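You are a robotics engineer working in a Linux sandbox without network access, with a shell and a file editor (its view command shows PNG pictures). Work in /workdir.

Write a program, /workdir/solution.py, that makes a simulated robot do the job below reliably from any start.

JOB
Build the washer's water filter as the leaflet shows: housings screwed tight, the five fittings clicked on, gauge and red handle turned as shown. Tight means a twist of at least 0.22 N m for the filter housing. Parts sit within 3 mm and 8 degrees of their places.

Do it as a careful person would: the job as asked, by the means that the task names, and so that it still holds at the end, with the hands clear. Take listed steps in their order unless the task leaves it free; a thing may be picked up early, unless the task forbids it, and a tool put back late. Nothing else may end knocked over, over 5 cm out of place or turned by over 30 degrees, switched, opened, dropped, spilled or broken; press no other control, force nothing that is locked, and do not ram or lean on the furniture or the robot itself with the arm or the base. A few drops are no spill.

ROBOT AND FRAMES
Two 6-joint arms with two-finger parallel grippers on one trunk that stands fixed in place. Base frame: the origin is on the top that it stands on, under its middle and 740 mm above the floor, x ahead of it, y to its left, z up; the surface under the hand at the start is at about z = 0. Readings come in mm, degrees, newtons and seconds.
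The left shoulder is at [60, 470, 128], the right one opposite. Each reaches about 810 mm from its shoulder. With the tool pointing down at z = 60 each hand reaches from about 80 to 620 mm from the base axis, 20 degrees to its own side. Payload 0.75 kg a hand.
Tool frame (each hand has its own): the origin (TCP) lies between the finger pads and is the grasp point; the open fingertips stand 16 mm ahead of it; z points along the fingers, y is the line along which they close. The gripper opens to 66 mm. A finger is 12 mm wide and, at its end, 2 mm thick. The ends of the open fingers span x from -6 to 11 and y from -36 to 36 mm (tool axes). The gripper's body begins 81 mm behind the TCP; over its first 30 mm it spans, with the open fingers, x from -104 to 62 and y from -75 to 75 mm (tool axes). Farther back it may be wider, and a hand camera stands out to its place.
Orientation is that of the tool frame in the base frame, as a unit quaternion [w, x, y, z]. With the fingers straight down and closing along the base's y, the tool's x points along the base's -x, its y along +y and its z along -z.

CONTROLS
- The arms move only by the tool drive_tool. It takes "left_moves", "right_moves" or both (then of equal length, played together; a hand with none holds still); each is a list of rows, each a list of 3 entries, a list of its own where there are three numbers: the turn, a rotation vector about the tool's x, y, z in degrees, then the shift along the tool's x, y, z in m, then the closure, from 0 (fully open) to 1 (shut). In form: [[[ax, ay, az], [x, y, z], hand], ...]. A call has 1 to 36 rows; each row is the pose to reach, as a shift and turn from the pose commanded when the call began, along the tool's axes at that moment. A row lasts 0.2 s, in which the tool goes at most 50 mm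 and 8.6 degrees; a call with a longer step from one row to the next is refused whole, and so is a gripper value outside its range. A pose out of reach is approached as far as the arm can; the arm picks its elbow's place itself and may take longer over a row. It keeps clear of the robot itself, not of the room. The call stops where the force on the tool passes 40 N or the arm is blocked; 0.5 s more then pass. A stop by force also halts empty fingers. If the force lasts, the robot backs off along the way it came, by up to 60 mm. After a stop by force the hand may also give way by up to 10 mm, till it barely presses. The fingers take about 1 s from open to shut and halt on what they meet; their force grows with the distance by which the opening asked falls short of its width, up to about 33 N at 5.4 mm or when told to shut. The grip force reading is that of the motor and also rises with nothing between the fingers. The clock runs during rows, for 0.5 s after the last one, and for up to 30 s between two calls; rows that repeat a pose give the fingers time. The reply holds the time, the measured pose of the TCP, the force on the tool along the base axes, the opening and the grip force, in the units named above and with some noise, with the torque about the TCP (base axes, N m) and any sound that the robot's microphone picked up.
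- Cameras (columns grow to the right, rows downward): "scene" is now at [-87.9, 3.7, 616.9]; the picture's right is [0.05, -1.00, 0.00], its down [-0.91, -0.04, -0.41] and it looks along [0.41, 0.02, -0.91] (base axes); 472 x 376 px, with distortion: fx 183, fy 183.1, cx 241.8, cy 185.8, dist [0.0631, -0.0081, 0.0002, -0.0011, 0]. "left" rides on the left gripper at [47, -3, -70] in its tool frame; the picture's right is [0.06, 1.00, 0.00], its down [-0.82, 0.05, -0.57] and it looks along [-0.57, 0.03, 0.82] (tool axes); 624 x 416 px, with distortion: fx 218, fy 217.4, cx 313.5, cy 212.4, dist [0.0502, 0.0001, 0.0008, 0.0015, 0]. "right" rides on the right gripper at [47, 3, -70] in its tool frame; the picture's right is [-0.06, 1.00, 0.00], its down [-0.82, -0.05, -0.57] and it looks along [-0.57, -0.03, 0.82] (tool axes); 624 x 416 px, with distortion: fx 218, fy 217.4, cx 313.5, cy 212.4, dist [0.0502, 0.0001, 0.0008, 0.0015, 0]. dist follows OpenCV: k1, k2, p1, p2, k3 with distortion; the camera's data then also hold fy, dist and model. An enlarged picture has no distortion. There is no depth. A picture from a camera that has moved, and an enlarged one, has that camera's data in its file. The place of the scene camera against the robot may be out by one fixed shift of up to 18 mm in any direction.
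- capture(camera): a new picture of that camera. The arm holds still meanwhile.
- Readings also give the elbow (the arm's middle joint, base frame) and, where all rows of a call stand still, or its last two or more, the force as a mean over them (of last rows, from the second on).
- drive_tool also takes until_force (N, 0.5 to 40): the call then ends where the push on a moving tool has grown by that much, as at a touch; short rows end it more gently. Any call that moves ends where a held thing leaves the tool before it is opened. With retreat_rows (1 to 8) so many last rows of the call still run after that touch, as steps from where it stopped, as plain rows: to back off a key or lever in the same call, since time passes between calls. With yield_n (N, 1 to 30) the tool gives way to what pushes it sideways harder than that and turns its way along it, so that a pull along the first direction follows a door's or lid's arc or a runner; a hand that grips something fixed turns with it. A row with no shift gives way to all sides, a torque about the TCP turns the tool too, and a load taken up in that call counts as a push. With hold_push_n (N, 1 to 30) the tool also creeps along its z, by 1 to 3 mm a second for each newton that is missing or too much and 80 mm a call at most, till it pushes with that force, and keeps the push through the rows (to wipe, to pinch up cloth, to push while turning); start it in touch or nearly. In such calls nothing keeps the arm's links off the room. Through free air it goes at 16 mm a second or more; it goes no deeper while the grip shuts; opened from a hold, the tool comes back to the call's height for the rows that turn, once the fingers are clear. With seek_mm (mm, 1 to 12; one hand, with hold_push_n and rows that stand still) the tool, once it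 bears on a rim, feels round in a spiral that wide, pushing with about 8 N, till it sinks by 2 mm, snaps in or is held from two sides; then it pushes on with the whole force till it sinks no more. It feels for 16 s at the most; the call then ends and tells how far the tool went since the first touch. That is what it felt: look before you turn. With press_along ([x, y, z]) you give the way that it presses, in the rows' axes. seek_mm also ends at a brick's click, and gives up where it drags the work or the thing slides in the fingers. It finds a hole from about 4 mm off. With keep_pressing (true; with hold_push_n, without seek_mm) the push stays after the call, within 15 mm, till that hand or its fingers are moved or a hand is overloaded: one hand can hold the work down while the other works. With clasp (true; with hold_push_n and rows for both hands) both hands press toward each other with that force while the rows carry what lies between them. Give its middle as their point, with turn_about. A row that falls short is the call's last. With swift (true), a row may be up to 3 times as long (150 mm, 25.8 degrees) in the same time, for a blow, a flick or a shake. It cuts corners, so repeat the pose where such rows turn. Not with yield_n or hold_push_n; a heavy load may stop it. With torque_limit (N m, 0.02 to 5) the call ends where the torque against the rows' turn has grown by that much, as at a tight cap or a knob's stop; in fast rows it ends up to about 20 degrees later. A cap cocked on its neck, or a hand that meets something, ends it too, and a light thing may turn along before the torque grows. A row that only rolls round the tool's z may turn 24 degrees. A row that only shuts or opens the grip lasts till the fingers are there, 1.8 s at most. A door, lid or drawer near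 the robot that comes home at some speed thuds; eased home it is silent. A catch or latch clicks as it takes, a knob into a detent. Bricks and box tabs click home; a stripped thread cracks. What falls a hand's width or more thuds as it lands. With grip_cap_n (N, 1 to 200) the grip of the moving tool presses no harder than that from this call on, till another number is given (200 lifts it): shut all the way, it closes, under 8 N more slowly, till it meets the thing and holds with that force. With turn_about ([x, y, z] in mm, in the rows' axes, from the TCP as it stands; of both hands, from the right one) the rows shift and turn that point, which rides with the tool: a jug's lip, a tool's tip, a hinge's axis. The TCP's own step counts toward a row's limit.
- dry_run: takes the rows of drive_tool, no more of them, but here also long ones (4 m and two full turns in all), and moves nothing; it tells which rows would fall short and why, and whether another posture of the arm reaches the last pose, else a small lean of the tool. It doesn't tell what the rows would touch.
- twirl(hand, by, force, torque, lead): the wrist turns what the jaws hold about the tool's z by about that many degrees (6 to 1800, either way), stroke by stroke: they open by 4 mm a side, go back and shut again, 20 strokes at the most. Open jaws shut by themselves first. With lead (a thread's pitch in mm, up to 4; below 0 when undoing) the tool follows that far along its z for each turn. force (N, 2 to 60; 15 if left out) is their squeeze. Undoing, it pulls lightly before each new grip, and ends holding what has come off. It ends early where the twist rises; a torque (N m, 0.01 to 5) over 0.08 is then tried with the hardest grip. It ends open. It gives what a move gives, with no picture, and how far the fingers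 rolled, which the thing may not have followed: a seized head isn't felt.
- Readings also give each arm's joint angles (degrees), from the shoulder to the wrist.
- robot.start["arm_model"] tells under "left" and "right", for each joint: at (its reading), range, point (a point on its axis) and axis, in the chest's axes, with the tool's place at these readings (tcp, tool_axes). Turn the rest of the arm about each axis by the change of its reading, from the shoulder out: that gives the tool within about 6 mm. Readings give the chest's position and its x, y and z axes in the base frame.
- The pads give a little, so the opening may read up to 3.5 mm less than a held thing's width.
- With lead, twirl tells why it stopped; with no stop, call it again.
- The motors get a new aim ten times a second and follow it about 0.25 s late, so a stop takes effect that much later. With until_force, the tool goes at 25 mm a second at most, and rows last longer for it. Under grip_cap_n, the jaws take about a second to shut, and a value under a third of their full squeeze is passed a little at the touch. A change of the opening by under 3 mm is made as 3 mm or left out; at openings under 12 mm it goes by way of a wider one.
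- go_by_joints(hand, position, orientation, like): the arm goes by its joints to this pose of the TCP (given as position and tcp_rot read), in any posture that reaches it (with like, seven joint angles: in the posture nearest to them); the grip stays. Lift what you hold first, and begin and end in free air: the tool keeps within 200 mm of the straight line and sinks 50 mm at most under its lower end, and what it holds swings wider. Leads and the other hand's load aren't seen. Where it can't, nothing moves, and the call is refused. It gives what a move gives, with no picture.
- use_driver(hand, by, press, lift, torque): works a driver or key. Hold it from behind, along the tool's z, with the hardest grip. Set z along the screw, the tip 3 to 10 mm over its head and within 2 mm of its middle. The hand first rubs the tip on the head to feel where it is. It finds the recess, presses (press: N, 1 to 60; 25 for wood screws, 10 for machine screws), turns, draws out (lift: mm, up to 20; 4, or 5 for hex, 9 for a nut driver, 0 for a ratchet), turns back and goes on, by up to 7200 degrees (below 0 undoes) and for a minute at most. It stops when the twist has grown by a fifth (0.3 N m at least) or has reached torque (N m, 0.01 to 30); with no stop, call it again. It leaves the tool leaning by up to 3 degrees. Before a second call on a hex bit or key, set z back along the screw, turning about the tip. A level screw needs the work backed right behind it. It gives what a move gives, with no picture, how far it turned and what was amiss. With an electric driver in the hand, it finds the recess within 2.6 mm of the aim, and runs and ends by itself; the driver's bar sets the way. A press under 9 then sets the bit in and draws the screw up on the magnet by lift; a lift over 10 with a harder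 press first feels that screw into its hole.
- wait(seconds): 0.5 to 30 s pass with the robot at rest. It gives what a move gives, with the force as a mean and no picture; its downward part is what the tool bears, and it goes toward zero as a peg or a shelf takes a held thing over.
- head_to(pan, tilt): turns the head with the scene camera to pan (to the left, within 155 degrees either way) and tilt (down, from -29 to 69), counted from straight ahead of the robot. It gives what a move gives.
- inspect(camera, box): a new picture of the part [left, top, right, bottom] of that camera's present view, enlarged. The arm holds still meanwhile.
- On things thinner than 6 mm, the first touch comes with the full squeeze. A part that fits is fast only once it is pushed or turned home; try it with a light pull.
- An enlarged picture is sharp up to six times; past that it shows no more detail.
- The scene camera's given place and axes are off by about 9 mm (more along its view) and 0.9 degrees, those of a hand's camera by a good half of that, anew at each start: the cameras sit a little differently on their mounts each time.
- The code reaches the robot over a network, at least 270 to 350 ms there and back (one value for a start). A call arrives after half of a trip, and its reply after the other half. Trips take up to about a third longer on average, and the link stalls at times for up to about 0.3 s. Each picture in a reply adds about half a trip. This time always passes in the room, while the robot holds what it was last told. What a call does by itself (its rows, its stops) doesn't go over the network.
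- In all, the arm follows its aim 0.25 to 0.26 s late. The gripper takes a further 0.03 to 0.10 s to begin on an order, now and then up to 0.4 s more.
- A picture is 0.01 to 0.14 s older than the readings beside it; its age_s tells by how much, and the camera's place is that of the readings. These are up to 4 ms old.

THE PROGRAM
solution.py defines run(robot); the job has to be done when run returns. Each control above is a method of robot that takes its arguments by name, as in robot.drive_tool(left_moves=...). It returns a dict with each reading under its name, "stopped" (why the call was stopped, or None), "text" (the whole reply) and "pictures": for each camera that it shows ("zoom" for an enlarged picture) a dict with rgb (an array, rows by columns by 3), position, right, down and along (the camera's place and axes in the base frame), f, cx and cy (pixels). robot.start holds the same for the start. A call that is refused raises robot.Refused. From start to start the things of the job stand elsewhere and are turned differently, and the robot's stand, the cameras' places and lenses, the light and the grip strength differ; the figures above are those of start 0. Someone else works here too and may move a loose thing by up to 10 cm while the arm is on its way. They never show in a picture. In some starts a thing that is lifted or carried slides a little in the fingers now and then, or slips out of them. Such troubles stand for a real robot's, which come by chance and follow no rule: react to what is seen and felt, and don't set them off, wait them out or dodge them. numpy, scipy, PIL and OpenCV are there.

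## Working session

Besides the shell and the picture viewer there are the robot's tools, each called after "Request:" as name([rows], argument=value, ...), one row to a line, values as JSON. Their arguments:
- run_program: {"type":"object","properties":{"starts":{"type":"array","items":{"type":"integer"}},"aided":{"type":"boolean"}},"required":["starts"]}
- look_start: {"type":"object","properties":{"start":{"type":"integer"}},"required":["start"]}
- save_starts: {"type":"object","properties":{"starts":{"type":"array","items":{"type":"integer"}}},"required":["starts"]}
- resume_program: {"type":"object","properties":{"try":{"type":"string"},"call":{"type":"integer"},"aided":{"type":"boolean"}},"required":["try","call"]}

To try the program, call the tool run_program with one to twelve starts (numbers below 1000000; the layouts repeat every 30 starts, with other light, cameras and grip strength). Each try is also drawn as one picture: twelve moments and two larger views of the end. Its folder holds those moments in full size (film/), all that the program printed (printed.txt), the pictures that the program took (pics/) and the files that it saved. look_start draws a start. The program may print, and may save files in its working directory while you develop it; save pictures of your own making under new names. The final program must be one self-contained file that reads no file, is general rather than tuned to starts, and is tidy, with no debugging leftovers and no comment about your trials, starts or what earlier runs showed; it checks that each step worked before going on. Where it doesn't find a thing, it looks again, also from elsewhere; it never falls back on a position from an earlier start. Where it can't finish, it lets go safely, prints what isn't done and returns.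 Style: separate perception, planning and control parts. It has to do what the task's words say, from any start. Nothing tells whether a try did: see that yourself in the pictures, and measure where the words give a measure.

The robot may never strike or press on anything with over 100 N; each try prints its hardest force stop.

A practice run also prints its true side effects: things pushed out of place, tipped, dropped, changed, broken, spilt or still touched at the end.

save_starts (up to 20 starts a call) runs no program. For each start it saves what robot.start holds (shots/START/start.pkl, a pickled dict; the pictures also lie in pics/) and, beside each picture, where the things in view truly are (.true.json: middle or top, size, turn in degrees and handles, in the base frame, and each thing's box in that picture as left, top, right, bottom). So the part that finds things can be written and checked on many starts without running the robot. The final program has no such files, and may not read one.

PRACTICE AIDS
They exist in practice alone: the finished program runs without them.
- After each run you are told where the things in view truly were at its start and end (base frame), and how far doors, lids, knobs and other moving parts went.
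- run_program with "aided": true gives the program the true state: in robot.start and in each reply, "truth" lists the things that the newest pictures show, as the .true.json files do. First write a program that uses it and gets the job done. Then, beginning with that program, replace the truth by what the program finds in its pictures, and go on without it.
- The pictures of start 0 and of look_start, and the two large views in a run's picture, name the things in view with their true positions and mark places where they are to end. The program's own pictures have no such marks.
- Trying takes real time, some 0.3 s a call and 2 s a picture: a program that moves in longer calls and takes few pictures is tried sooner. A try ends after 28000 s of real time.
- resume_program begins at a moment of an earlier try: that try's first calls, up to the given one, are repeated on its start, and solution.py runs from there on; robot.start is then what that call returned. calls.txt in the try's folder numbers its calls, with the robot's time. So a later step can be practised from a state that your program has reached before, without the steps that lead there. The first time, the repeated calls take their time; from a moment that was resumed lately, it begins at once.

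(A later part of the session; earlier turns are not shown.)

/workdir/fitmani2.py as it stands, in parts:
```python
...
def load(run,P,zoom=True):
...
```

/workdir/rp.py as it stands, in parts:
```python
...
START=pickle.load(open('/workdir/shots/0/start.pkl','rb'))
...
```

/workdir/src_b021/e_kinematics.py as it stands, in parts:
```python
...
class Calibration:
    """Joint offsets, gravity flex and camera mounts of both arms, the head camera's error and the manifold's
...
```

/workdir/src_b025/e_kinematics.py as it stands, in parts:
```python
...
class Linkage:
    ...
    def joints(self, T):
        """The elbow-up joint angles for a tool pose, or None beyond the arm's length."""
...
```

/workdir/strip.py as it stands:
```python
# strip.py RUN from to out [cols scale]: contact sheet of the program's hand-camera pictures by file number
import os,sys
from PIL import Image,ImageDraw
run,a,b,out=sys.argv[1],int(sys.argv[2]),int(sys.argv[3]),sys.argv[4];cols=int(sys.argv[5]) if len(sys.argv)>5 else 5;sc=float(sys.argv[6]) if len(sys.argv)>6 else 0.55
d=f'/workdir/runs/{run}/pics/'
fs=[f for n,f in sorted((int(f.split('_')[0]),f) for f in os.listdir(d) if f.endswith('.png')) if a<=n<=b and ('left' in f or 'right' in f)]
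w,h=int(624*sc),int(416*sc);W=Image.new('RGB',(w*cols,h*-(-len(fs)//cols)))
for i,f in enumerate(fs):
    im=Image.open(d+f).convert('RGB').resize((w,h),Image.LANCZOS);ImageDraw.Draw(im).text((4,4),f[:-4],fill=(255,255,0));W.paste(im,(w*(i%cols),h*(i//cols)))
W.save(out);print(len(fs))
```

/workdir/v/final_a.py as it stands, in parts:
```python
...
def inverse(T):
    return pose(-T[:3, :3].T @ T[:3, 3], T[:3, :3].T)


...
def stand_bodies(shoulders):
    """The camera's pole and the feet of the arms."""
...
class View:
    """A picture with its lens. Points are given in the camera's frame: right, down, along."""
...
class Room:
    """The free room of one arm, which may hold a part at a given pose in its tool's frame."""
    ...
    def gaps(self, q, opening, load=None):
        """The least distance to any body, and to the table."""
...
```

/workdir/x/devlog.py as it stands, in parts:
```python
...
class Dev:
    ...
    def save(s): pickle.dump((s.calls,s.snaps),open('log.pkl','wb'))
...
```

```bash
cd /workdir && cat src/h_planner.py src/g_world.py
```

```text
# ======================================================================================
# Planning: grasps, and the moves that bring a part upright to the hand that can mount it
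# ======================================================================================

PAD = np.array([3.0, 0.0, 8.0])
FOLDED = 134        # with the elbow bent further, the hand may come too near the arm's foot
STRETCHED = 48      # with the elbow straighter, the arm is too stiff for fine work


@dataclass(eq=False)
class Grasp:
    """The tool's pose in the part's frame, the width gripped, and the lean from a grip straight down its axis.
    A snug grasp, for tight places, opens the fingers less and keeps less room round them."""
    tool: np.ndarray
    width: float
    lean: float = 0.0
    snug: bool = False

    def opening(self):
        return min(OPEN_WIDTH, self.width + (7 if self.snug else 16))


def grasp_at(kind, spin, lean=0.0, side=1):
    """The grasp whose camera looks along spin in the part's frame; a collar is taken by its wall on that side."""
    R, level, width = tool_axes(spin, lean), kind.grip - PAD[2], kind.width
    if kind is COLLAR:
        tips = kind.grip - FINGERTIP + 0.09 * abs(lean)
        return Grasp(pose(UP * tips - R @ (3.6, side * 25, FINGERTIP), R), width, lean)
    if kind is HANDLE and abs(wrap(spin, 180)) > 45:
        level, width = 24.0, 48.0
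    elif abs(lean) > 90:
        level, width = 9.0, 2 * kind.solids[0].radius
    return Grasp(pose(UP * level - R @ PAD, R), width, lean)


def mounting_grasps(kind):
    spins, sides = ((0, 180) if kind is HANDLE else SPINS), ((1, -1) if kind is COLLAR else (1,))
    leans = (0, 15) if kind is HOUSING else (0,)
    return [grasp_at(kind, spin, lean, side) for lean in leans for spin in spins for side in sides]


def handling_grasps(kind, T):
    """Grasps for moving a part that rests at T, or for turning it over."""
    posture = posture_of(T)
    if posture != LYING:
        spins = range(0, 360, 90) if kind is HANDLE else SPINS
        leans = (0, 20, -20, 40) if posture == UPRIGHT else (132, -138, 180)
        if kind is COLLAR:
            return [grasp_at(kind, spin, lean, side) for spin in spins for lean in (0, 20) for side in (1, -1)]
        return [grasp_at(kind, spin, lean) for spin in spins for lean in leans]
    up = heading(T[2, :2])
    ups = [up] if kind is HANDLE else [up, up + 14, up - 14]
    leans = (42, 45, 48, 55, 65, 78, 90, 102, 115, 135)
    return [grasp_at(kind, *way) for up in ups for lean in leans for way in ((up, -lean), (up + 180, lean))]


def snug_grasps(kind, T):
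    """Grasps for getting a part out of a tight place: also by its two ends, and by the fingertips alone."""
    grasps = handling_grasps(kind, T)
    if posture_of(T) == LYING and kind.height < 55:
        for roll, side in itertools.product((0,) if kind is HANDLE else (0, 20, -20), (1, -1)):
            down = rot_z(heading(T[2, :2]) + roll) @ [-1, 0, 0]
            R = np.column_stack([np.cross(side * UP, down), side * UP, down])
            grasps.append(Grasp(pose(UP * kind.height / 2 - R @ PAD, R), kind.height, 90))
    backs = (0,) if kind is COLLAR else (0, 4)
    return [replace(grasp, tool=grasp.tool @ pose(-back * UP), snug=True) for grasp in grasps for back in backs]


def approach(kind, T, grasp):
    """The direction and the distance from a grasp to where the open fingers hover clear of the part."""
    tool = T @ grasp.tool
    top = apply(T, np.concatenate([solid.corners for solid in kind.solids]))[:, 2].max()
    depth = min(top, kind.middle(T)[2] + max(kind.radius, kind.height / 2)) - apply(tool, (0, 0, FINGERTIP))[2]
    return unit(UP - tool[2, 1] * tool[:3, 1]), float(np.clip(round(depth + 22), 40, 62))


def longest_run(values, test):
    """The first and the last of the longest unbroken run of values that pass a test."""
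    run = max((list(run) for passed, run in itertools.groupby(values, test) if passed), key=len, default=[0])
    return run[0], run[-1]


@dataclass
class Move:
    """A part to be taken by a hand, and then mounted or else put down in a posture, maybe aside from a point."""
    part: Part
    hand: str
    grasp: Grasp
    cost: float
    posture: int = None
    aside: np.ndarray = None


NO_MOVE = Move(None, None, None, np.inf)


class Planner:
    """Plans for one part and one seat, with the world as it is known now."""

    def __init__(self, world, part, at):
        self.world, self.part, self.kind, self.at = world, part, part.kind, at
        self.bodies = world.things(without=part) + world.fixtures()
        self.rooms = {hand: Room(arm, self.bodies) for hand, arm in world.calibration.arms.items()}
        self.known = {}

    def finishes(self):
        return {hand: self.finishing_grasps(hand) for hand in HANDS}

    def station(self, hand, T, opening, away, distance, margin=4.0):
        key = (hand, opening, distance, margin, *T.round(2).flat, *away.round(2))
            cost = self.rooms[hand].station(T, opening, away, distance, margin)
            if cost < np.inf and self.rooms[hand].arm.joints(T)[2] > FOLDED and not self.world.reaches(hand, T):
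                cost = np.inf
            self.known[key] = cost + 6 * self.world.setbacks_at(hand, T)

    def fine_station(self, hand, T, opening, rise):
        cost = self.station(hand, T, opening, UP, rise)
        return cost + max(0, STRETCHED - self.rooms[hand].arm.joints(T)[2]) if cost < np.inf else cost

    def seating(self, hand, grasp):
        """The cost and the seat, in the manifold's frame, of the best way to mount the part with this grasp."""
        kind, options = self.kind, []
        lowest = kind.entry + 4 if kind is COLLAR else kind.home + 8
        for yaw in seat_yaws(kind):
            T = self.world.manifold() @ pose((*self.at, lowest), rot_z(yaw)) @ grasp.tool
            rise = kind.entry - lowest + (12 if kind is HOUSING else 30)
            options.append((self.fine_station(hand, T, grasp.opening(), rise), yaw))
        cost, yaw = min(options)
        return cost, pose((*self.at, kind.home), rot_z(yaw))

    def finishing_grasps(self, hand):
        if self.kind is HOUSING and self.access(hand)[0] == np.inf:
            return []
        costs = [(self.seating(hand, grasp)[0] + abs(grasp.lean) / 5, grasp) for grasp in mounting_grasps(self.kind)]
        return sorted([option for option in costs if option[0] < np.inf], key=lambda option: option[0])

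    def access(self, hand, yaws=SPINS):
        """The cost and the pose of the open hand's best place straight above the mounted part."""
        top = apply(self.world.manifold(), (*self.at, max(self.kind.home + self.kind.height, PIN_TOP + 10)))
        poses = [pose(top, tool_axes(yaw)) for yaw in yaws]
        cost, i = min((self.fine_station(hand, T, OPEN_WIDTH, 35), i) for i, T in enumerate(poses))
        return cost, shifted(poses[i], UP * 32)

    def handling(self, hand, T, grasp):
        """The cost of taking the part from T, or of leaving it there."""
        tool = shifted(T, UP * max(0.0, -self.kind.lowest(T))) @ grasp.tool
        if tool[2, 2] > -0.35:
            return np.inf
        margin, penalty = (1.0, 10.0) if grasp.snug else (4.0, 0.0)
        return penalty + self.station(hand, tool, grasp.opening(), *approach(self.kind, T, grasp), margin)

    def direct(self, T, enough=0.0):
        """The cheapest move that mounts the part from T."""
        best = NO_MOVE
        for hand in HANDS if posture_of(T) == UPRIGHT else ():
            for finish, grasp in self.finishes[hand]:
                if finish < best.cost > enough:
                    cost = finish + self.handling(hand, T, grasp)
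                    best = Move(self.part, hand, grasp, cost) if cost < best.cost else best
        return best

    def spots(self):
        """Free places on the table, the roomiest near the seat first."""
        grid = np.stack(np.meshgrid(np.arange(30, 490, 30.0), np.arange(-420, 421, 30.0), 10.0), -1).reshape(-1, 3)
        room = Space(self.bodies).distances(grid, 90) - self.kind.radius
        seat = apply(self.world.manifold(), (*(self.at or (0, 0)), 0))
        cost = np.linalg.norm(grid - seat, axis=1) / (100 if self.at else 1000) + 200 / np.maximum(room, 1)
        return [grid[i] * [1, 1, 0] for i in np.argsort(cost) if room[i] > 15]

    def rest(self, grasp, posture, spot, yaw):
        """The part at rest in a posture; lying, it is rolled so that the fingers close level."""
        return resting(self.kind, posture, spot, yaw, 90 - heading(-grasp.tool[:2, 2]) if posture == LYING else 0.0)

    def suits(self, grasp, posture):
        """Whether the gripper stays above the table when it leaves the part in this posture."""
        tool = self.rest(grasp, posture, np.zeros(3), 0) @ grasp.tool
        points, radii = hand_skin(round(grasp.opening()))
        return tool[2, 2] < -0.35 and (apply(tool, points)[:, 2] - radii).min() > 1.5

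    def prospect(self, T):
        """The cost of going on from a resting pose: by mounting if it stands, else by standing it up."""
        if posture_of(T) == UPRIGHT:
            return self.direct(T, enough=9.0).cost
        grasps = [grasp for grasp in handling_grasps(self.kind, T)[:10] if self.suits(grasp, UPRIGHT)]
        return min((self.handling(hand, T, grasp) for hand in HANDS for grasp in grasps), default=np.inf)

    def put_down(self, hand, grasp, posture, aside=None):
        """The cost and the pose of the best place to leave the part: for the next move, or aside from a point."""

        def within(spot, name, reach):
            return 200 < np.linalg.norm((spot - self.rooms[name].arm.shoulder)[:2]) < reach

        options = []
        for spot in self.spots if self.suits(grasp, posture) else []:
            if aside is not None:
                fitting = within(spot, hand, 520) and np.linalg.norm((spot - aside)[:2]) > 170
            else:
                fitting = posture == LYING or any(self.finishes[name] and within(spot, name, 575) for name in HANDS)
            if fitting and within(spot, hand, 700) and len(options) < 5:
                rests = [self.rest(grasp, posture, spot, yaw) for yaw in range(0, 360, 30)]
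                for cost, i in sorted((self.handling(hand, T, grasp), i) for i, T in enumerate(rests))[:3]:
                    if cost < np.inf and aside is None:
                        cost += self.prospect(rests[i])
                    if cost < np.inf:
                        options.append((cost + len(options) / 4, rests[i]))
                        break
        return min(options, key=lambda option: option[0], default=(np.inf, None))

    def shift(self, posture, aside=None):
        """The cheapest move that leaves the part in a posture."""
        T = self.part.pose
        grasps = handling_grasps(self.kind, T) + ([] if aside is None else snug_grasps(self.kind, T))
        takes = [Move(self.part, hand, grasp, self.handling(hand, T, grasp), posture, aside)
                 for grasp in grasps if self.suits(grasp, posture) for hand in HANDS]
        moves = {}
        for move in sorted(takes, key=lambda move: move.cost):
            style = (move.hand, move.grasp.lean, move.grasp.width)
            if move.cost < np.inf and style not in moves and sum(other.cost < np.inf for other in moves.values()) < 4:
                moves[style] = replace(move, cost=move.cost + self.put_down(move.hand, move.grasp, posture, aside)[0])
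        return min(moves.values(), key=lambda move: move.cost, default=NO_MOVE)

    def next_move(self):
        move = self.direct(self.part.pose)
        if move.cost > 12:
            staging = self.shift(UPRIGHT)
            move = staging if staging.cost < move.cost else move
        if move.cost > 24 and posture_of(self.part.pose) != UPRIGHT:
            turning = self.shift(LYING)
            move = turning if turning.cost + 10 < move.cost else move
        return move


def plan_move(world, kind, at):
    """The next move towards mounting a part of this kind; failing that, it or a neighbour goes to a roomier place."""
    seat = apply(world.manifold(), (*at, 0))
    parts = [part for part in world.loose(kind) if part.pose is not None]
    parts.sort(key=lambda part: np.linalg.norm(part.pose[:3, 3] - seat) + 1000 * (posture_of(part.pose) != UPRIGHT))
    for part in parts:
        move = Planner(world, part, at).next_move()
        if move.cost < np.inf:
            return move
    for part in parts:
        here = kind.middle(part.pose)
        gaps = {other: math.dist(other.kind.middle(other.pose)[:2], here[:2]) - other.kind.height / 3
                for other in world.loose() if other.pose is not None}
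        for other in sorted(gaps, key=gaps.get)[:4]:
            move = Planner(world, other, None).shift(posture_of(other.pose), here) if gaps[other] < 120 else NO_MOVE
            if move.cost < np.inf:
                return move
    raise Trouble(f"neither hand can take the {kind.name}" if parts else f"the {kind.name} is not to be found")
# ======================================================================================
# Planning: what stands where, and how much room there is
# ======================================================================================

STAGES = [list(zip(FITTINGS, PEGS)), [(COLLAR, cup) for cup in CUPS], list(zip(CARTRIDGES, CUPS)),
          [(HOUSING, cup) for cup in CUPS]]
STEPS = [step for stage in STAGES for step in stage]
SPINS = range(0, 360, 15)


def seat_yaws(kind):
    return {GAUGE: (0,), HANDLE: (0, 180)}.get(kind, SPINS)


class Trouble(Exception):
    """A step did not go as planned."""


@dataclass(eq=False)
class Part:
    """A loose part has a pose in the base frame, unless it is lost or held; a mounted one has a seat instead."""
    kind: Kind
    pose: np.ndarray = None
    seat: np.ndarray = None
    snapped: bool = False
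    turned: float = 0.0


class World:
    def __init__(self, calibration, reaches):
        self.calibration, self.reaches, self.leaflet, self.table = calibration, reaches, None, None
        self.setbacks, self.lost_at = [], {}
        self.parts = [Part(kind) for kind, _ in STEPS]
        self.stand = stand_bodies([arm.shoulder for arm in calibration.arms.values()])

    def manifold(self):
        return self.calibration.manifold()

    def loose(self, kind=None):
        return [part for part in self.parts if part.seat is None and kind in (None, part.kind)]

    def mounted(self, kind, at):
        return next((part for part in self.parts if part.kind is kind and part.seat is not None
                     and tuple(part.seat[:2, 3]) == at), None)

    def missing(self, kind):
        return [part for part in self.loose(kind) if part.pose is None]

    def lose(self, part, spot):
        part.pose, part.seat, self.lost_at[part.kind] = None, None, spot * [1, 1, 0]

    def adopt(self, part, T):
        """Count a part as mounted if at this pose it is lined up over a free seat of its kind."""
        kind = part.kind
        seats = [pose((*at, kind.home), rot_z(yaw)) for other, at in STEPS for yaw in seat_yaws(kind)
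                 if other is kind and not self.mounted(kind, at)]
        for seat in seats:
            miss = difference(T, self.manifold() @ seat)
            if np.all(np.abs(miss) < (6, 6, kind.entry - kind.home + 30, 25, 25, 6 if kind in HEADED else 10)):
                part.pose, part.seat = None, seat

    def things(self, without=None, manifold=None):
        """The manifold and the parts, as bodies."""
        M = self.manifold() if manifold is None else manifold
        places = {part: part.pose if part.seat is None else M @ part.seat for part in self.parts if part is not without}
        return [(MANIFOLD.solids, M)] + [(part.kind.solids, T) for part, T in places.items() if T is not None]

    def fixtures(self):
        return self.stand + ([] if self.leaflet is None else [(LEAFLET.solids, self.leaflet)])

    def setbacks_at(self, hand, T):
        """How often something has gone wrong with this hand in about this pose."""
        return sum(name == hand and np.linalg.norm((T - U)[:2, 3]) < 30 and np.abs(T - U)[:3, :3].max() < 0.35
                   for name, U in self.setbacks)

    def floor(self, spot):
        """The height of what a thing at this spot would rest on."""
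        return PLATE_TOP if np.all(np.abs(apply(inverse(self.manifold()), spot)[:2]) < (164, 63)) else 0.0


class Space:
    """Tells how near points come to a set of bodies."""

    def __init__(self, bodies):
        self.solids = [(solid, inverse(T)) for solids, T in bodies for solid in solids]
        self.middles = np.array([apply(T, solid.middle) for solids, T in bodies for solid in solids])
        self.extents = np.array([solid.extent for solid, _ in self.solids])

    def distances(self, points, far):
        gaps = np.full(len(points), float(far))
        near = cdist(self.middles, points) < (self.extents + far)[:, None]
        for i in np.flatnonzero(near.any(1)):
            solid, back = self.solids[i]
            gaps[near[i]] = np.minimum(gaps[near[i]], solid.distance(apply(back, points[near[i]])))
        return gaps


@functools.cache
def hand_skin(opening):
    """Points on the gripper in the tool's frame, with the room that each needs."""
    solids = gripper_solids(opening)
    fingers, palm = skin(solids[:4], 11), skin(solids[4:], 22)
    return np.concatenate([fingers, palm]), np.concatenate([np.zeros(len(fingers)), np.full(len(palm), 4.0)])


class Room:
    """The free room of one arm, which may hold a part at a given pose in its tool's frame."""
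    AMPLE = 30.0

    def __init__(self, arm, bodies):
        self.arm, self.space = arm, Space(bodies)

    def gaps(self, q, opening, load=None):
        """The least distance to any body, and to the table."""
        elbow, wrist, T = self.arm.chain(q)
        points, radii = hand_skin(round(opening))
        links = np.concatenate([np.linspace(apply(T, (0, 0, -135)), wrist, 3), np.linspace(wrist, elbow, 7)])
        held = np.zeros((0, 3)) if load is None else load
        points = np.concatenate([apply(T, np.concatenate([points, held])), links])
        radii = np.concatenate([radii, np.zeros(len(held)), np.full(len(links), 44.0)])
        nearest = (self.space.distances(points, self.AMPLE + 44) - radii).min()
        return min(self.AMPLE, nearest), (points[:, 2] - radii).min()

    def station(self, T, opening, away, distance, margin):
        """The cost of working at a tool pose that is reached along a line; inf where it can't be done."""
        postures = [self.arm.joints(shifted(T, away * d)) for d in np.linspace(0, distance, 2 + int(distance / 25))]
        slack = min(self.arm.slack(q) for q in postures)
        if slack < 4 or np.ptp(postures, axis=0).max() > 45:
            return np.inf
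        least = self.AMPLE
        for q in postures:
            gap, height = self.gaps(q, opening)
            least = min(least, gap)
            if least < margin or height < 1.5:
                return np.inf
        return 30 / least + 12 / slack + abs(postures[0][5]) / 150 + abs(postures[0][3]) / 100

    def route(self, start, goal, opening, load=None):
        """Corners in joint space that lead from start to goal over whatever is in the way."""

        def raised(q):
            T = self.arm.tool(q)
            options = [self.arm.joints(shifted(T, UP * height)) for height in (40, 90, 150)]
            options += [q - [0, angle, 0, 0, 0, 0] for angle in (8, 18, 32)]
            return [tuple(q)] + [tuple(p) for p in options if self.arm.slack(p) > 1 and np.abs(p - q).max() < 60]

        @functools.cache
        def gap(a, b):
            count = 2 + int(np.abs(np.subtract(a, b) * [10, 10, 8, 5, 4, 2]).max() / 20)
            return min(min(self.gaps(q, opening, load)) for q in np.linspace(a, b, count))

        def length(path):
            return np.linalg.norm(np.diff(path, axis=0) * [8, 8, 6, 3, 3, 1], axis=1).sum() + 20 * len(path)

        first, last = tuple(start), tuple(goal)
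        paths = [[first, a, b, last] for a in raised(start) for b in raised(goal)]
        paths += [[first, a, high_posture(a), high_posture(b), b, last] for _, a, b, _ in paths]
        for margin in (24, 14, 6):
            for path in sorted(paths, key=length):
                if (gap(*path[:2]) > min(margin, gap(first, first) - 2)
                        and gap(*path[-2:]) > min(margin, gap(last, last) - 2)
                        and all(gap(a, b) > margin for a, b in zip(path[1:-2], path[2:-1]))):
                    return [np.array(b) for a, b in zip(path, path[1:]) if a != b]
        raise Trouble("there is no free way for the arm")
```

```bash
cd /workdir && python3 strip.py 025_start25 378 470 v/s25.png 4 0.65; sed -n 348,392p runs/025_start25/calls.txt | tr '\n' ';'; python3 - <<'E'
import os,json
from PIL import Image,ImageDraw
tiles=[]
for s,a,b in ((23,1,9),(23,836,846),(24,120,149)):
    d=f'/workdir/runs/025_start{s}/pics/'
    print(s,[f for n,f in sorted((int(f.split('_')[0]),f) for f in os.listdir(d) if f.endswith('.png')) if a<=n<=b+18])
E
```

```text
11
348 398.4 s dry_run;349 398.7 s dry_run;350 403.8 s drive_tool;351 406.2 s drive_tool;352 406.5 s capture;353 408.2 s drive_tool;354 409.6 s drive_tool;355 409.9 s capture;356 411.9 s drive_tool;357 412.9 s drive_tool;358 414.7 s drive_tool;359 415.8 s go_by_joints;360 420.6 s drive_tool;361 423.1 s drive_tool;362 423.4 s capture;363 423.8 s inspect;364 424.3 s inspect;365 424.7 s inspect;366 425.2 s inspect;367 425.6 s inspect;368 426.0 s inspect;369 426.5 s inspect;370 426.9 s inspect;371 434.7 s dry_run;372 435.0 s dry_run;373 435.5 s dry_run;374 435.9 s dry_run;375 436.2 s dry_run;376 436.5 s dry_run;377 436.8 s dry_run;378 437.1 s dry_run;379 437.4 s dry_run;380 442.3 s drive_tool;381 445.3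 s drive_tool;382 445.6 s capture;383 447.3 s drive_tool;384 448.6 s drive_tool;385 448.8 s capture;386 450.2 s drive_tool;387 452.0 s drive_tool;388 453.0 s go_by_joints;389 457.8 s drive_tool;390 460.8 s drive_tool;391 461.1 s capture;392 461.6 s inspect;23 ['009_scene.png', '010_zoom.png', '011_zoom.png', '012_zoom.png', '013_zoom.png', '014_zoom.png', '015_zoom.png', '016_zoom.png', '017_zoom.png', '021_left.png', '024_left.png']
23 ['841_left.png', '846_scene.png', '847_zoom.png', '848_zoom.png', '849_zoom.png', '850_zoom.png', '851_zoom.png', '852_zoom.png', '853_zoom.png', '854_zoom.png', '864_left.png']
24 ['140_left.png', '143_left.png', '149_scene.png', '150_zoom.png', '151_zoom.png', '152_zoom.png', '153_zoom.png', '154_zoom.png', '155_zoom.png', '156_zoom.png', '157_zoom.png']
```

View /workdir/v/s25.png

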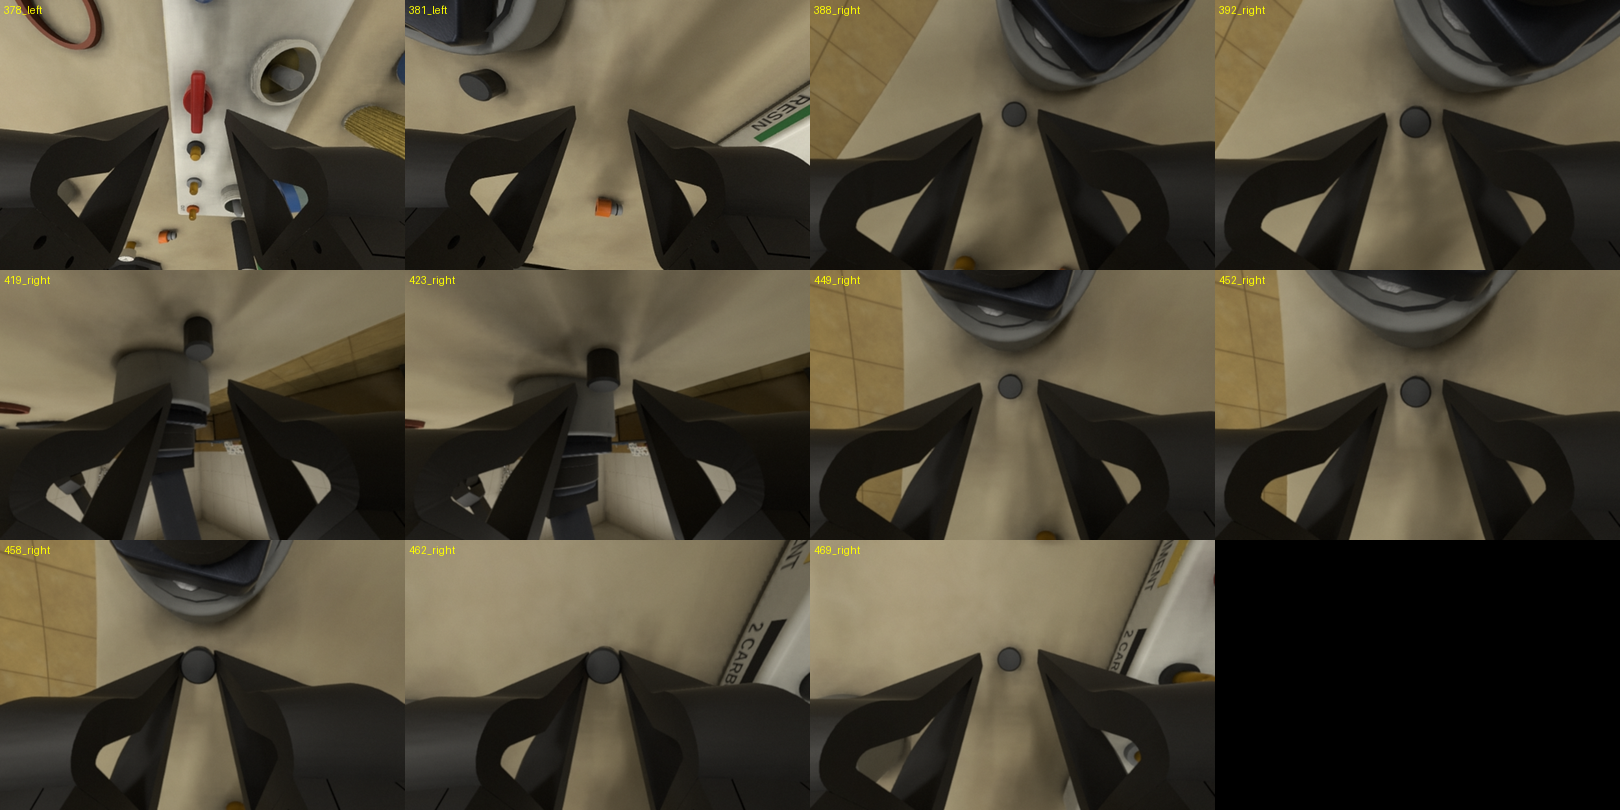

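```bash
cd /workdir && cat dev.py | head -20; cat src/e_kinematics.py | sed -n 1,75p; python3 - <<'E'
from rp import *
C=Calibration(START)
for n in (388,392,419,423,449,452,458):
    p=json.load(open(f'runs/025_start25/pics/{n}_right.json'));p['rgb']=np.zeros((416,624,3),np.uint8)
    T=View(p).stated@inverse(C.nominal['right']);arm=C.arms['right'];q=arm.joints(T)
    g=Room(arm,stand_bodies([a.shoulder for a in C.arms.values()])).gaps(q,37)
    print(n,T[:3,3].round(),T[:3,2].round(2),q.round(),np.round(g,1))
E
```

```text
import contextlib, functools, itertools, math, pickle, glob, json, time, sys
from dataclasses import dataclass, field, replace
import numpy as np, cv2
from scipy.spatial import ConvexHull
from scipy.spatial.transform import Rotation
from scipy.spatial.distance import cdist
from scipy.optimize import least_squares
from sheet import sheet
np.set_printoptions(suppress=True,precision=2,linewidth=200)
PIXEL_ORIGIN=0.5
exec(open("/workdir/x/devlog.py").read())
for f in sorted(glob.glob('/workdir/src/[a-y]_*.py')): exec(compile(open(f).read(),f,'exec'))
def draw(view,solids,T,others=(),im=None,sc=1,col=None):
    im=cv2.resize(u8(view.rgb),None,fx=sc,fy=sc,interpolation=cv2.INTER_CUBIC) if im is None else im
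    o=Outline(view,solids,T,others)
    if len(o):
        off,l=o.search(2.0)
        for p,a,b in zip(o.pixels,off,l):
            cv2.circle(im,tuple(int(v) for v in np.round((p+0.5)*sc-0.5)),0 if sc<2 else 1,col or ((0,255,0) if b>0.5 and abs(a)<1.2 else (255,0,255)),-1)
    return im
# ======================================================================================
# The arms' kinematics
# ======================================================================================

HANDS = ("left", "right")
UPPER_ARM, FOREARM, HAND_LENGTH = np.array([60.0, 0.0, 300.0]), 300.0, 200.0


class Linkage:
    """An arm of six joints: waist, shoulder, elbow, forearm roll, wrist pitch and wrist roll."""

    def __init__(self, start, hand):
        model = start["arm_model"][hand]
        self.shoulder = np.array(model["point"][1]) + UP * start["chest position"][2]
        self.sense = float(np.sign(model["axis"][0][2]))
        self.limits = np.array(model["range"], float)[[0, 1, 3, 4, 5, 6]]

    def chain(self, q):
        """Elbow, wrist and tool pose."""
        upper = rot_z(self.sense * q[0]) @ rot_y(q[1])
        fore = upper @ rot_y(q[2])
        R = fore @ rot_z(self.sense * q[3]) @ rot_y(q[4]) @ rot_z(self.sense * q[5])
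        elbow = self.shoulder + upper @ UPPER_ARM
        wrist = elbow + FOREARM * fore[:, 2]
        return elbow, wrist, pose(wrist + HAND_LENGTH * R[:, 2], R)

    def tool(self, q):
        return self.chain(q)[2]

    def joints(self, T):
        """The elbow-up joint angles for a tool pose, or None beyond the arm's length."""
        wrist = T[:3, 3] - HAND_LENGTH * T[:3, 2] - self.shoulder
        upper, crook = np.linalg.norm(UPPER_ARM), heading(UPPER_ARM[[2, 0]])
        cosine = (wrist @ wrist - upper ** 2 - FOREARM ** 2) / (2 * upper * FOREARM)
        if abs(cosine) > 1:
            return None
        bend, waist = math.acos(cosine), heading(wrist)
        lean = heading((wrist[2], math.hypot(*wrist[:2])))
        shoulder = lean - heading((upper + FOREARM * cosine, FOREARM * math.sin(bend))) - crook
        elbow = math.degrees(bend) + crook
        R = (rot_z(waist) @ rot_y(shoulder + elbow)).T @ T[:3, :3]
        roll, spin = heading(R[:2, 2]), heading((-R[2, 0], R[2, 1]))
        pitch = heading((R[2, 2], math.hypot(R[0, 2], R[1, 2])))
        return np.array([self.sense * waist, shoulder, elbow, self.sense * roll, pitch, self.sense * spin])

    def slack(self, q):
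        """Degrees to the nearest joint limit, the stretched elbow or the straight wrist."""
        if q is None:
            return -90.0
        return min((q - self.limits[:, 0]).min(), (self.limits[:, 1] - q).min(), q[2] - 22, q[4] - 15, 110 - abs(q[3]))

    def jacobian(self, q):
        """Shift and turn of the tool along the base's axes for each degree of each joint."""
        T = self.tool(q)
        moved = [self.tool(q + 0.01 * e) for e in np.eye(6)]
        return np.array([[*(U - T)[:3, 3], *rotation_vector(U[:3, :3] @ T[:3, :3].T)] for U in moved]).T / 0.01


def gravity_load(q):
    """The weight's moment about each joint, in shares of a typical one."""
    upper, fore, roll, pitch = np.radians([q[1] + 11.3, q[1] + q[2], q[3], q[4]])
    hand = math.sin(fore) * math.cos(pitch) + math.cos(fore) * math.sin(pitch) * math.cos(roll)
    tip = math.cos(fore) * math.sin(pitch) + math.sin(fore) * math.cos(pitch) * math.cos(roll)
    return np.array([0, math.sin(upper) + 0.6 * math.sin(fore) + 0.15 * hand, math.sin(fore) + 0.25 * hand,
                     -math.sin(fore) * math.sin(pitch) * math.sin(roll), tip, 0])


def high_posture(q):
    """The hand drawn in and up, with the waist and the wrist's roll as they are."""
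    return q[0], -25, 85, 0, 100, q[5]


def tool_reading(reply, hand):
    w, x, y, z = reply[hand + "_tcp_rot"]
    return pose(reply[hand + "_position"], Rotation.from_quat([x, y, z, w]).as_matrix())
388 [ 20. -85.  55.] [-0.22  0.23 -0.95] [ 89.   7. 119.  19.  43. 120.] [13.1 39.5]
392 [ 19. -81.  30.] [-0.22  0.23 -0.95] [ 90.  10. 120.  20.  38. 119.] [ 7.3 13.9]
419 [ 18. -83.  56.] [-0.45  0.43 -0.78] [  81.    5.  128.   58.   37. -100.] [15.2 38.5]
423 [ 13. -81.  30.] [-0.45  0.43 -0.78] [  82.   10.  129.   65.   34. -108.] [11.5 11.9]
449 [ 18. -81.  58.] [-0.07  0.33 -0.94] [ 95.   4. 122.   4.  35. 166.] [12.6 42.3]
452 [ 15. -81.  33.] [-0.08  0.33 -0.94] [ 95.   7. 123.   6.  30. 165.] [ 6.7 17. ]
458 [ 15. -79.  58.] [-0.07  0.32 -0.94] [ 95.   5. 121.   4.  35. 166.] [10.6 42.4]
```

```bash
cd /workdir && python3 - <<'E'
from PIL import Image,ImageDraw
items=[(23,'009_scene'),(23,'841_left'),(23,'846_scene'),(24,'008_scene'),(24,'140_left'),(24,'143_left'),(24,'149_scene')]
W=Image.new('RGB',(480*4,380*2))
for i,(s,f) in enumerate(items):
    im=Image.open(f'runs/025_start{s}/pics/{f}.png').convert('RGB')
    if 'scene' in f: im=im.crop((110,70,370,280))
    im=im.resize((476,int(476*im.height/im.width)),Image.LANCZOS);ImageDraw.Draw(im).text((4,4),f'{s} {f}',fill=(255,255,0))
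    W.paste(im,(480*(i if i<3 else i-3),0 if i<3 else 380))
W.save('v/r.png')
E
```

```text
(no output)
```

View /workdir/v/r.png

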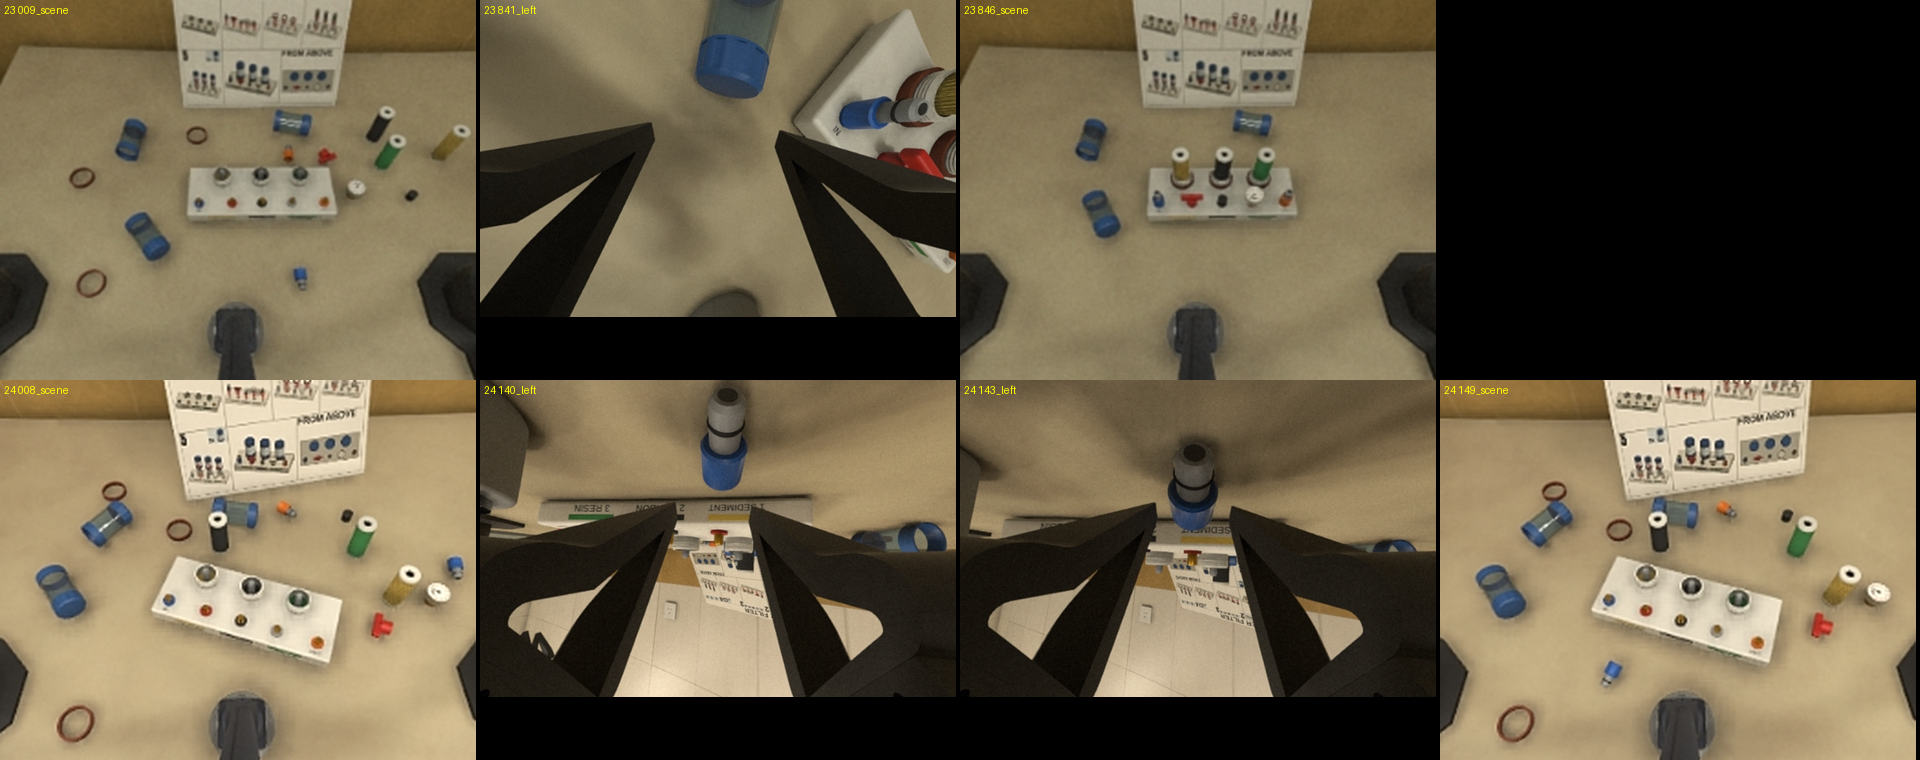

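```bash
cd /workdir && cat src/f_finder.py | sed -n 1,175p
```

```text
# ======================================================================================
# Perception: finding things by the colours that nothing known explains
# ======================================================================================

UPRIGHT, LYING, INVERTED = 0, 90, 180       # a posture is the angle between a part's axis and the vertical
NEEDLE = 225.0


def posture_of(T):
    return UPRIGHT if T[2, 2] > 0.7 else INVERTED if T[2, 2] < -0.7 else LYING


def askew(T):
    return abs(angle_between(T[:3, 2], UP) - posture_of(T)) > 4


def resting(kind, tilt, spot, yaw, spin=0.0):
    """The pose of a thing that rests so tilted with its middle over the spot."""
    R = rot_z(yaw) @ rotation([tilt, 0, 0]) @ rot_z(spin)
    T = pose(spot - R[:, 2] * kind.height / 2, R)
    return shifted(T, UP * (spot[2] - kind.lowest(T)))


def stances(kind, leaning=False):
    """The tilts, headings and spins in which a thing rests on a level top, or else leans on something."""
    if kind is MANIFOLD:
        return [(UPRIGHT, yaw, 0) for yaw in range(0, 360, 6)]
    if kind is LEAFLET:
        return [(UPRIGHT, yaw, 0) for yaw in range(-120, -59, 3)]
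    reversible = kind is COLLAR or kind in CARTRIDGES
    if leaning:
        spins = range(0, 180, 45) if kind is HANDLE else [0]
        return list(itertools.product(range(18, 90 if reversible else 180, 18), range(0, 360, 30), spins))
    ends = [UPRIGHT] if reversible else [UPRIGHT, INVERTED]
    sides = [LYING] + {GAUGE: [67], HANDLE: [127]}.get(kind, [])
    return ([(end, yaw, 0) for end in ends for yaw in (range(0, 180, 20) if kind is HANDLE else [0])]
            + [(side, yaw, 0) for side in sides for yaw in range(0, 180 * len(ends), 15)])


def perches(kind):
    """Poses against its seat in which a part may have stopped on its way down: a handle turned, a collar askew."""
    rises = np.arange(0, min(kind.entry - kind.home, 24) + 1, 4)
    poses = [pose(UP * rise, rot_z(yaw)) for rise in rises for yaw in (range(-80, 81, 20) if kind is HANDLE else [0])]
    for place, tilt in (((0, 0, 10.5), 11), ((1.5, 0, 13.5), 22)) if kind is COLLAR else ():
        poses += [pose(rot_z(yaw) @ place, rot_z(yaw) @ rot_y(tilt) @ rot_z(-yaw)) for yaw in range(0, 360, 45)]
    return poses


def tint(rgb):
    v = np.log(np.asarray(rgb, np.float32) + 10)
    return np.stack([v[..., 0] - v[..., 1], v[..., 2] - v[..., 1], v.mean(-1)], -1)


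def resemblance(a, b, hue=0.2, light=0.5):
    return np.exp(-0.5 * np.sum(((a - b) / np.float32([hue, hue, light])) ** 2, -1))


@dataclass
class Find:
    """A thing's pose in the base frame, the area and share of it that show its colours, and the share of edges."""
    pose: np.ndarray
    area: float
    share: float
    score: float = 0.0

    def merit(self):
        return self.area * (self.score + 0.2)


class Scan:
    """A view at half size, with a map of how strange each pixel is, given the table and the known bodies."""

    def __init__(self, view, camera, bodies, shunned, doubt=1.0):
        self.view, self.camera, self.eye, self.doubt = view, camera, camera[:3, 3], doubt
        self.tints = tint(cv2.resize(view.rgb, (view.width // 2, view.height // 2), interpolation=cv2.INTER_AREA))
        self.shape = self.tints.shape[:2]
        grid = np.stack(np.meshgrid(np.arange(self.shape[1]), np.arange(self.shape[0])), -1)
        self.rays = (view.rays(2 * grid + 0.5) @ camera[:3, :3].T).reshape(*self.shape, 3)
        self.even_out(grid / self.shape[::-1] - 0.5)
        self.strange = 1 - resemblance(self.tints, tint(TABLE), 0.05, 0.45)
        self.depth, self.bodies, self.gains = np.full(self.shape, np.inf), [], {}
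        self.explain(shunned)
        self.open = cv2.dilate(np.isfinite(self.depth).astype(np.uint8), np.ones((9, 9))) == 0
        self.explain(bodies)

    def table_edges(self):
        """Lines on the table's plane that enclose the largest bare area."""
        bare = cv2.erode(((self.strange < 0.3) & np.isinf(self.depth)).astype(np.uint8), np.ones((7, 7)))
        outline = max(cv2.findContours(bare, cv2.RETR_EXTERNAL, cv2.CHAIN_APPROX_SIMPLE)[0], key=cv2.contourArea)
        corners = cv2.approxPolyDP(cv2.convexHull(outline), 2, True)[:, 0]
        return ConvexHull([self.ground(corner, 0.0)[:2] for corner in corners]).equations

    def keep_within(self, edges):
        spots = self.eye[:2] + self.rays[..., :2] * (20 - self.eye[2]) / np.minimum(self.rays[..., 2:], -0.05)
        self.open &= (spots @ edges[:, :2].T + edges[:, 2]).max(-1) < 0

    def even_out(self, places):
        """Take the light's slow changes, as the bare table shows them, out of the tints."""
        x, y = places[..., 0], places[..., 1]
        terms, off = np.stack([1 + 0 * x, x, y, x * x, x * y, y * y], -1), self.tints - tint(TABLE)
        bare = resemblance(off, 0, 0.04, 0.6) > 0.5
        factors = np.linalg.solve(terms[bare].T @ terms[bare] + 20 * np.eye(6), terms[bare].T @ off[bare])
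        self.tints = self.tints - (terms @ factors).astype(np.float32)

    def explain(self, bodies):
        depth, colour = cast(bodies, self.eye, self.rays.reshape(-1, 3))
        depth, tints = depth.reshape(self.shape), tint(colour).reshape(self.tints.shape)
        rows, columns = np.nonzero(depth < self.depth)
        for down, right in itertools.product((-2, 0, 2), repeat=2):
            at = np.clip(rows + down, 0, self.shape[0] - 1), np.clip(columns + right, 0, self.shape[1] - 1)
            alike = resemblance(self.tints[at], tints[rows, columns], 0.25, 0.6)
            self.strange[at] = np.minimum(self.strange[at], 1 - alike)
        self.depth, self.gains = np.minimum(self.depth, depth), {}
        self.bodies += [(solids, inverse(self.camera) @ T) for solids, T in bodies]

    def gain(self, colour):
        """For each pixel, how much it speaks for a surface of this colour."""
        colour = tuple(colour)
        if colour not in self.gains:
            alike, against = resemblance(self.tints, tint(colour)), np.where(np.isfinite(self.depth), 0.2, 0.6)
            self.gains[colour] = self.strange * (1.1 * alike - 0.1) - against * (1 - self.strange)
        return self.gains[colour]

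    def pixel(self, points):
        return (self.view.project(apply(inverse(self.camera), points)) - 0.5) / 2

    def ground(self, pixel, height):
        """The point at this height that shows at the pixel."""
        ray = self.camera[:3, :3] @ self.view.rays(2 * np.asarray(pixel) + 0.5)[0]
        return self.eye + ray * (height - self.eye[2]) / min(ray[2], -0.05)

    def match(self, kind, T, reach=0.0):
        """Slide a thing over its support by up to reach, to where it explains the most."""
        middle = kind.middle(T)
        scale = self.view.f[0] / 2 / max((middle - self.eye) @ self.camera[:3, 2], 20)
        corners = self.pixel(apply(T, np.concatenate([solid.corners for solid in kind.solids])))
        low = np.maximum(corners.min(0), 0).astype(int)
        high = np.minimum(corners.max(0) + 2, self.shape[::-1]).astype(int)
        stride = max(1, int(math.sqrt(np.prod(np.maximum(high - low, 0)) / 900)))
        rows, columns = np.mgrid[low[1]:max(high[1], low[1]):stride, low[0]:max(high[0], low[0]):stride].reshape(2, -1)
        depth, colour = cast([(kind.solids, T)], self.eye, self.rays[rows, columns])
        step = max(1, round(reach * scale / 10))
        line = np.arange(-int(reach * scale / step), int(reach * scale / step) + 1) * step
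        shifts = np.stack(np.meshgrid(line, line), -1).reshape(-1, 2)
        total, shown = np.zeros(len(shifts)), np.zeros(len(shifts))
        for c in np.unique(colour[np.isfinite(depth)], axis=0):
            own = np.isfinite(depth) & np.all(colour == c, 1)
            r, k = rows[own, None] + shifts[:, 1], columns[own, None] + shifts[:, 0]
            at = np.clip(r, 0, self.shape[0] - 1), np.clip(k, 0, self.shape[1] - 1)
            seen = (r == at[0]) & (k == at[1]) & (self.depth[at] > depth[own, None])
            total, shown = total + np.sum(self.gain(c)[at] * seen, 0), shown + seen.sum(0)
        best = total.argmax()
        moved = self.ground(self.pixel(middle) + shifts[best], middle[2]) - middle if reach else 0.0
        return Find(shifted(T, moved), total[best] * (stride / scale) ** 2, total[best] / max(shown[best], 1))

    def seeds(self, kind, count):
        """The middles of the largest patches that have one of the kind's key colours."""
        mask = (np.max([self.gain(colour) for colour in kind.keys], 0) > 0.45) & self.open
        patches = cv2.morphologyEx(mask.astype(np.uint8), cv2.MORPH_OPEN, np.ones((2, 2)))
        _, _, stats, middles = cv2.connectedComponentsWithStats(patches)
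        order = 1 + np.argsort(-stats[1:, cv2.CC_STAT_AREA])
        return [middles[i] for i in order[:count] if stats[i, cv2.CC_STAT_AREA] >= 8]

    def refine(self, kind, T, shift=5.0, turn=8.0):
        """Fit a resting thing's edges, beginning at this pose."""
        middle = kind.middle(T)
        pixels = shift * self.view.f[0] / np.linalg.norm(middle - self.eye)
        rise, tilt = (5.0, 6.0) if askew(T) else (2.0 * self.doubt, 0.5 * self.doubt)
        prior = carried(spread((shift, shift, rise), (tilt, tilt, turn)), inverse(pose(middle)) @ T)
        if kind is HANDLE and posture_of(T) == LYING:
            prior[5, 5] += 8.0 ** 2
        fit = fit_body(self.view, kind.solids, inverse(self.camera) @ T, prior, self.bodies, max(4.0, 1.3 * pixels))
        find = self.match(kind, self.camera @ fit.pose)
        find.score = fit.score if fit.edges >= 8 else 0.0
        return find
```

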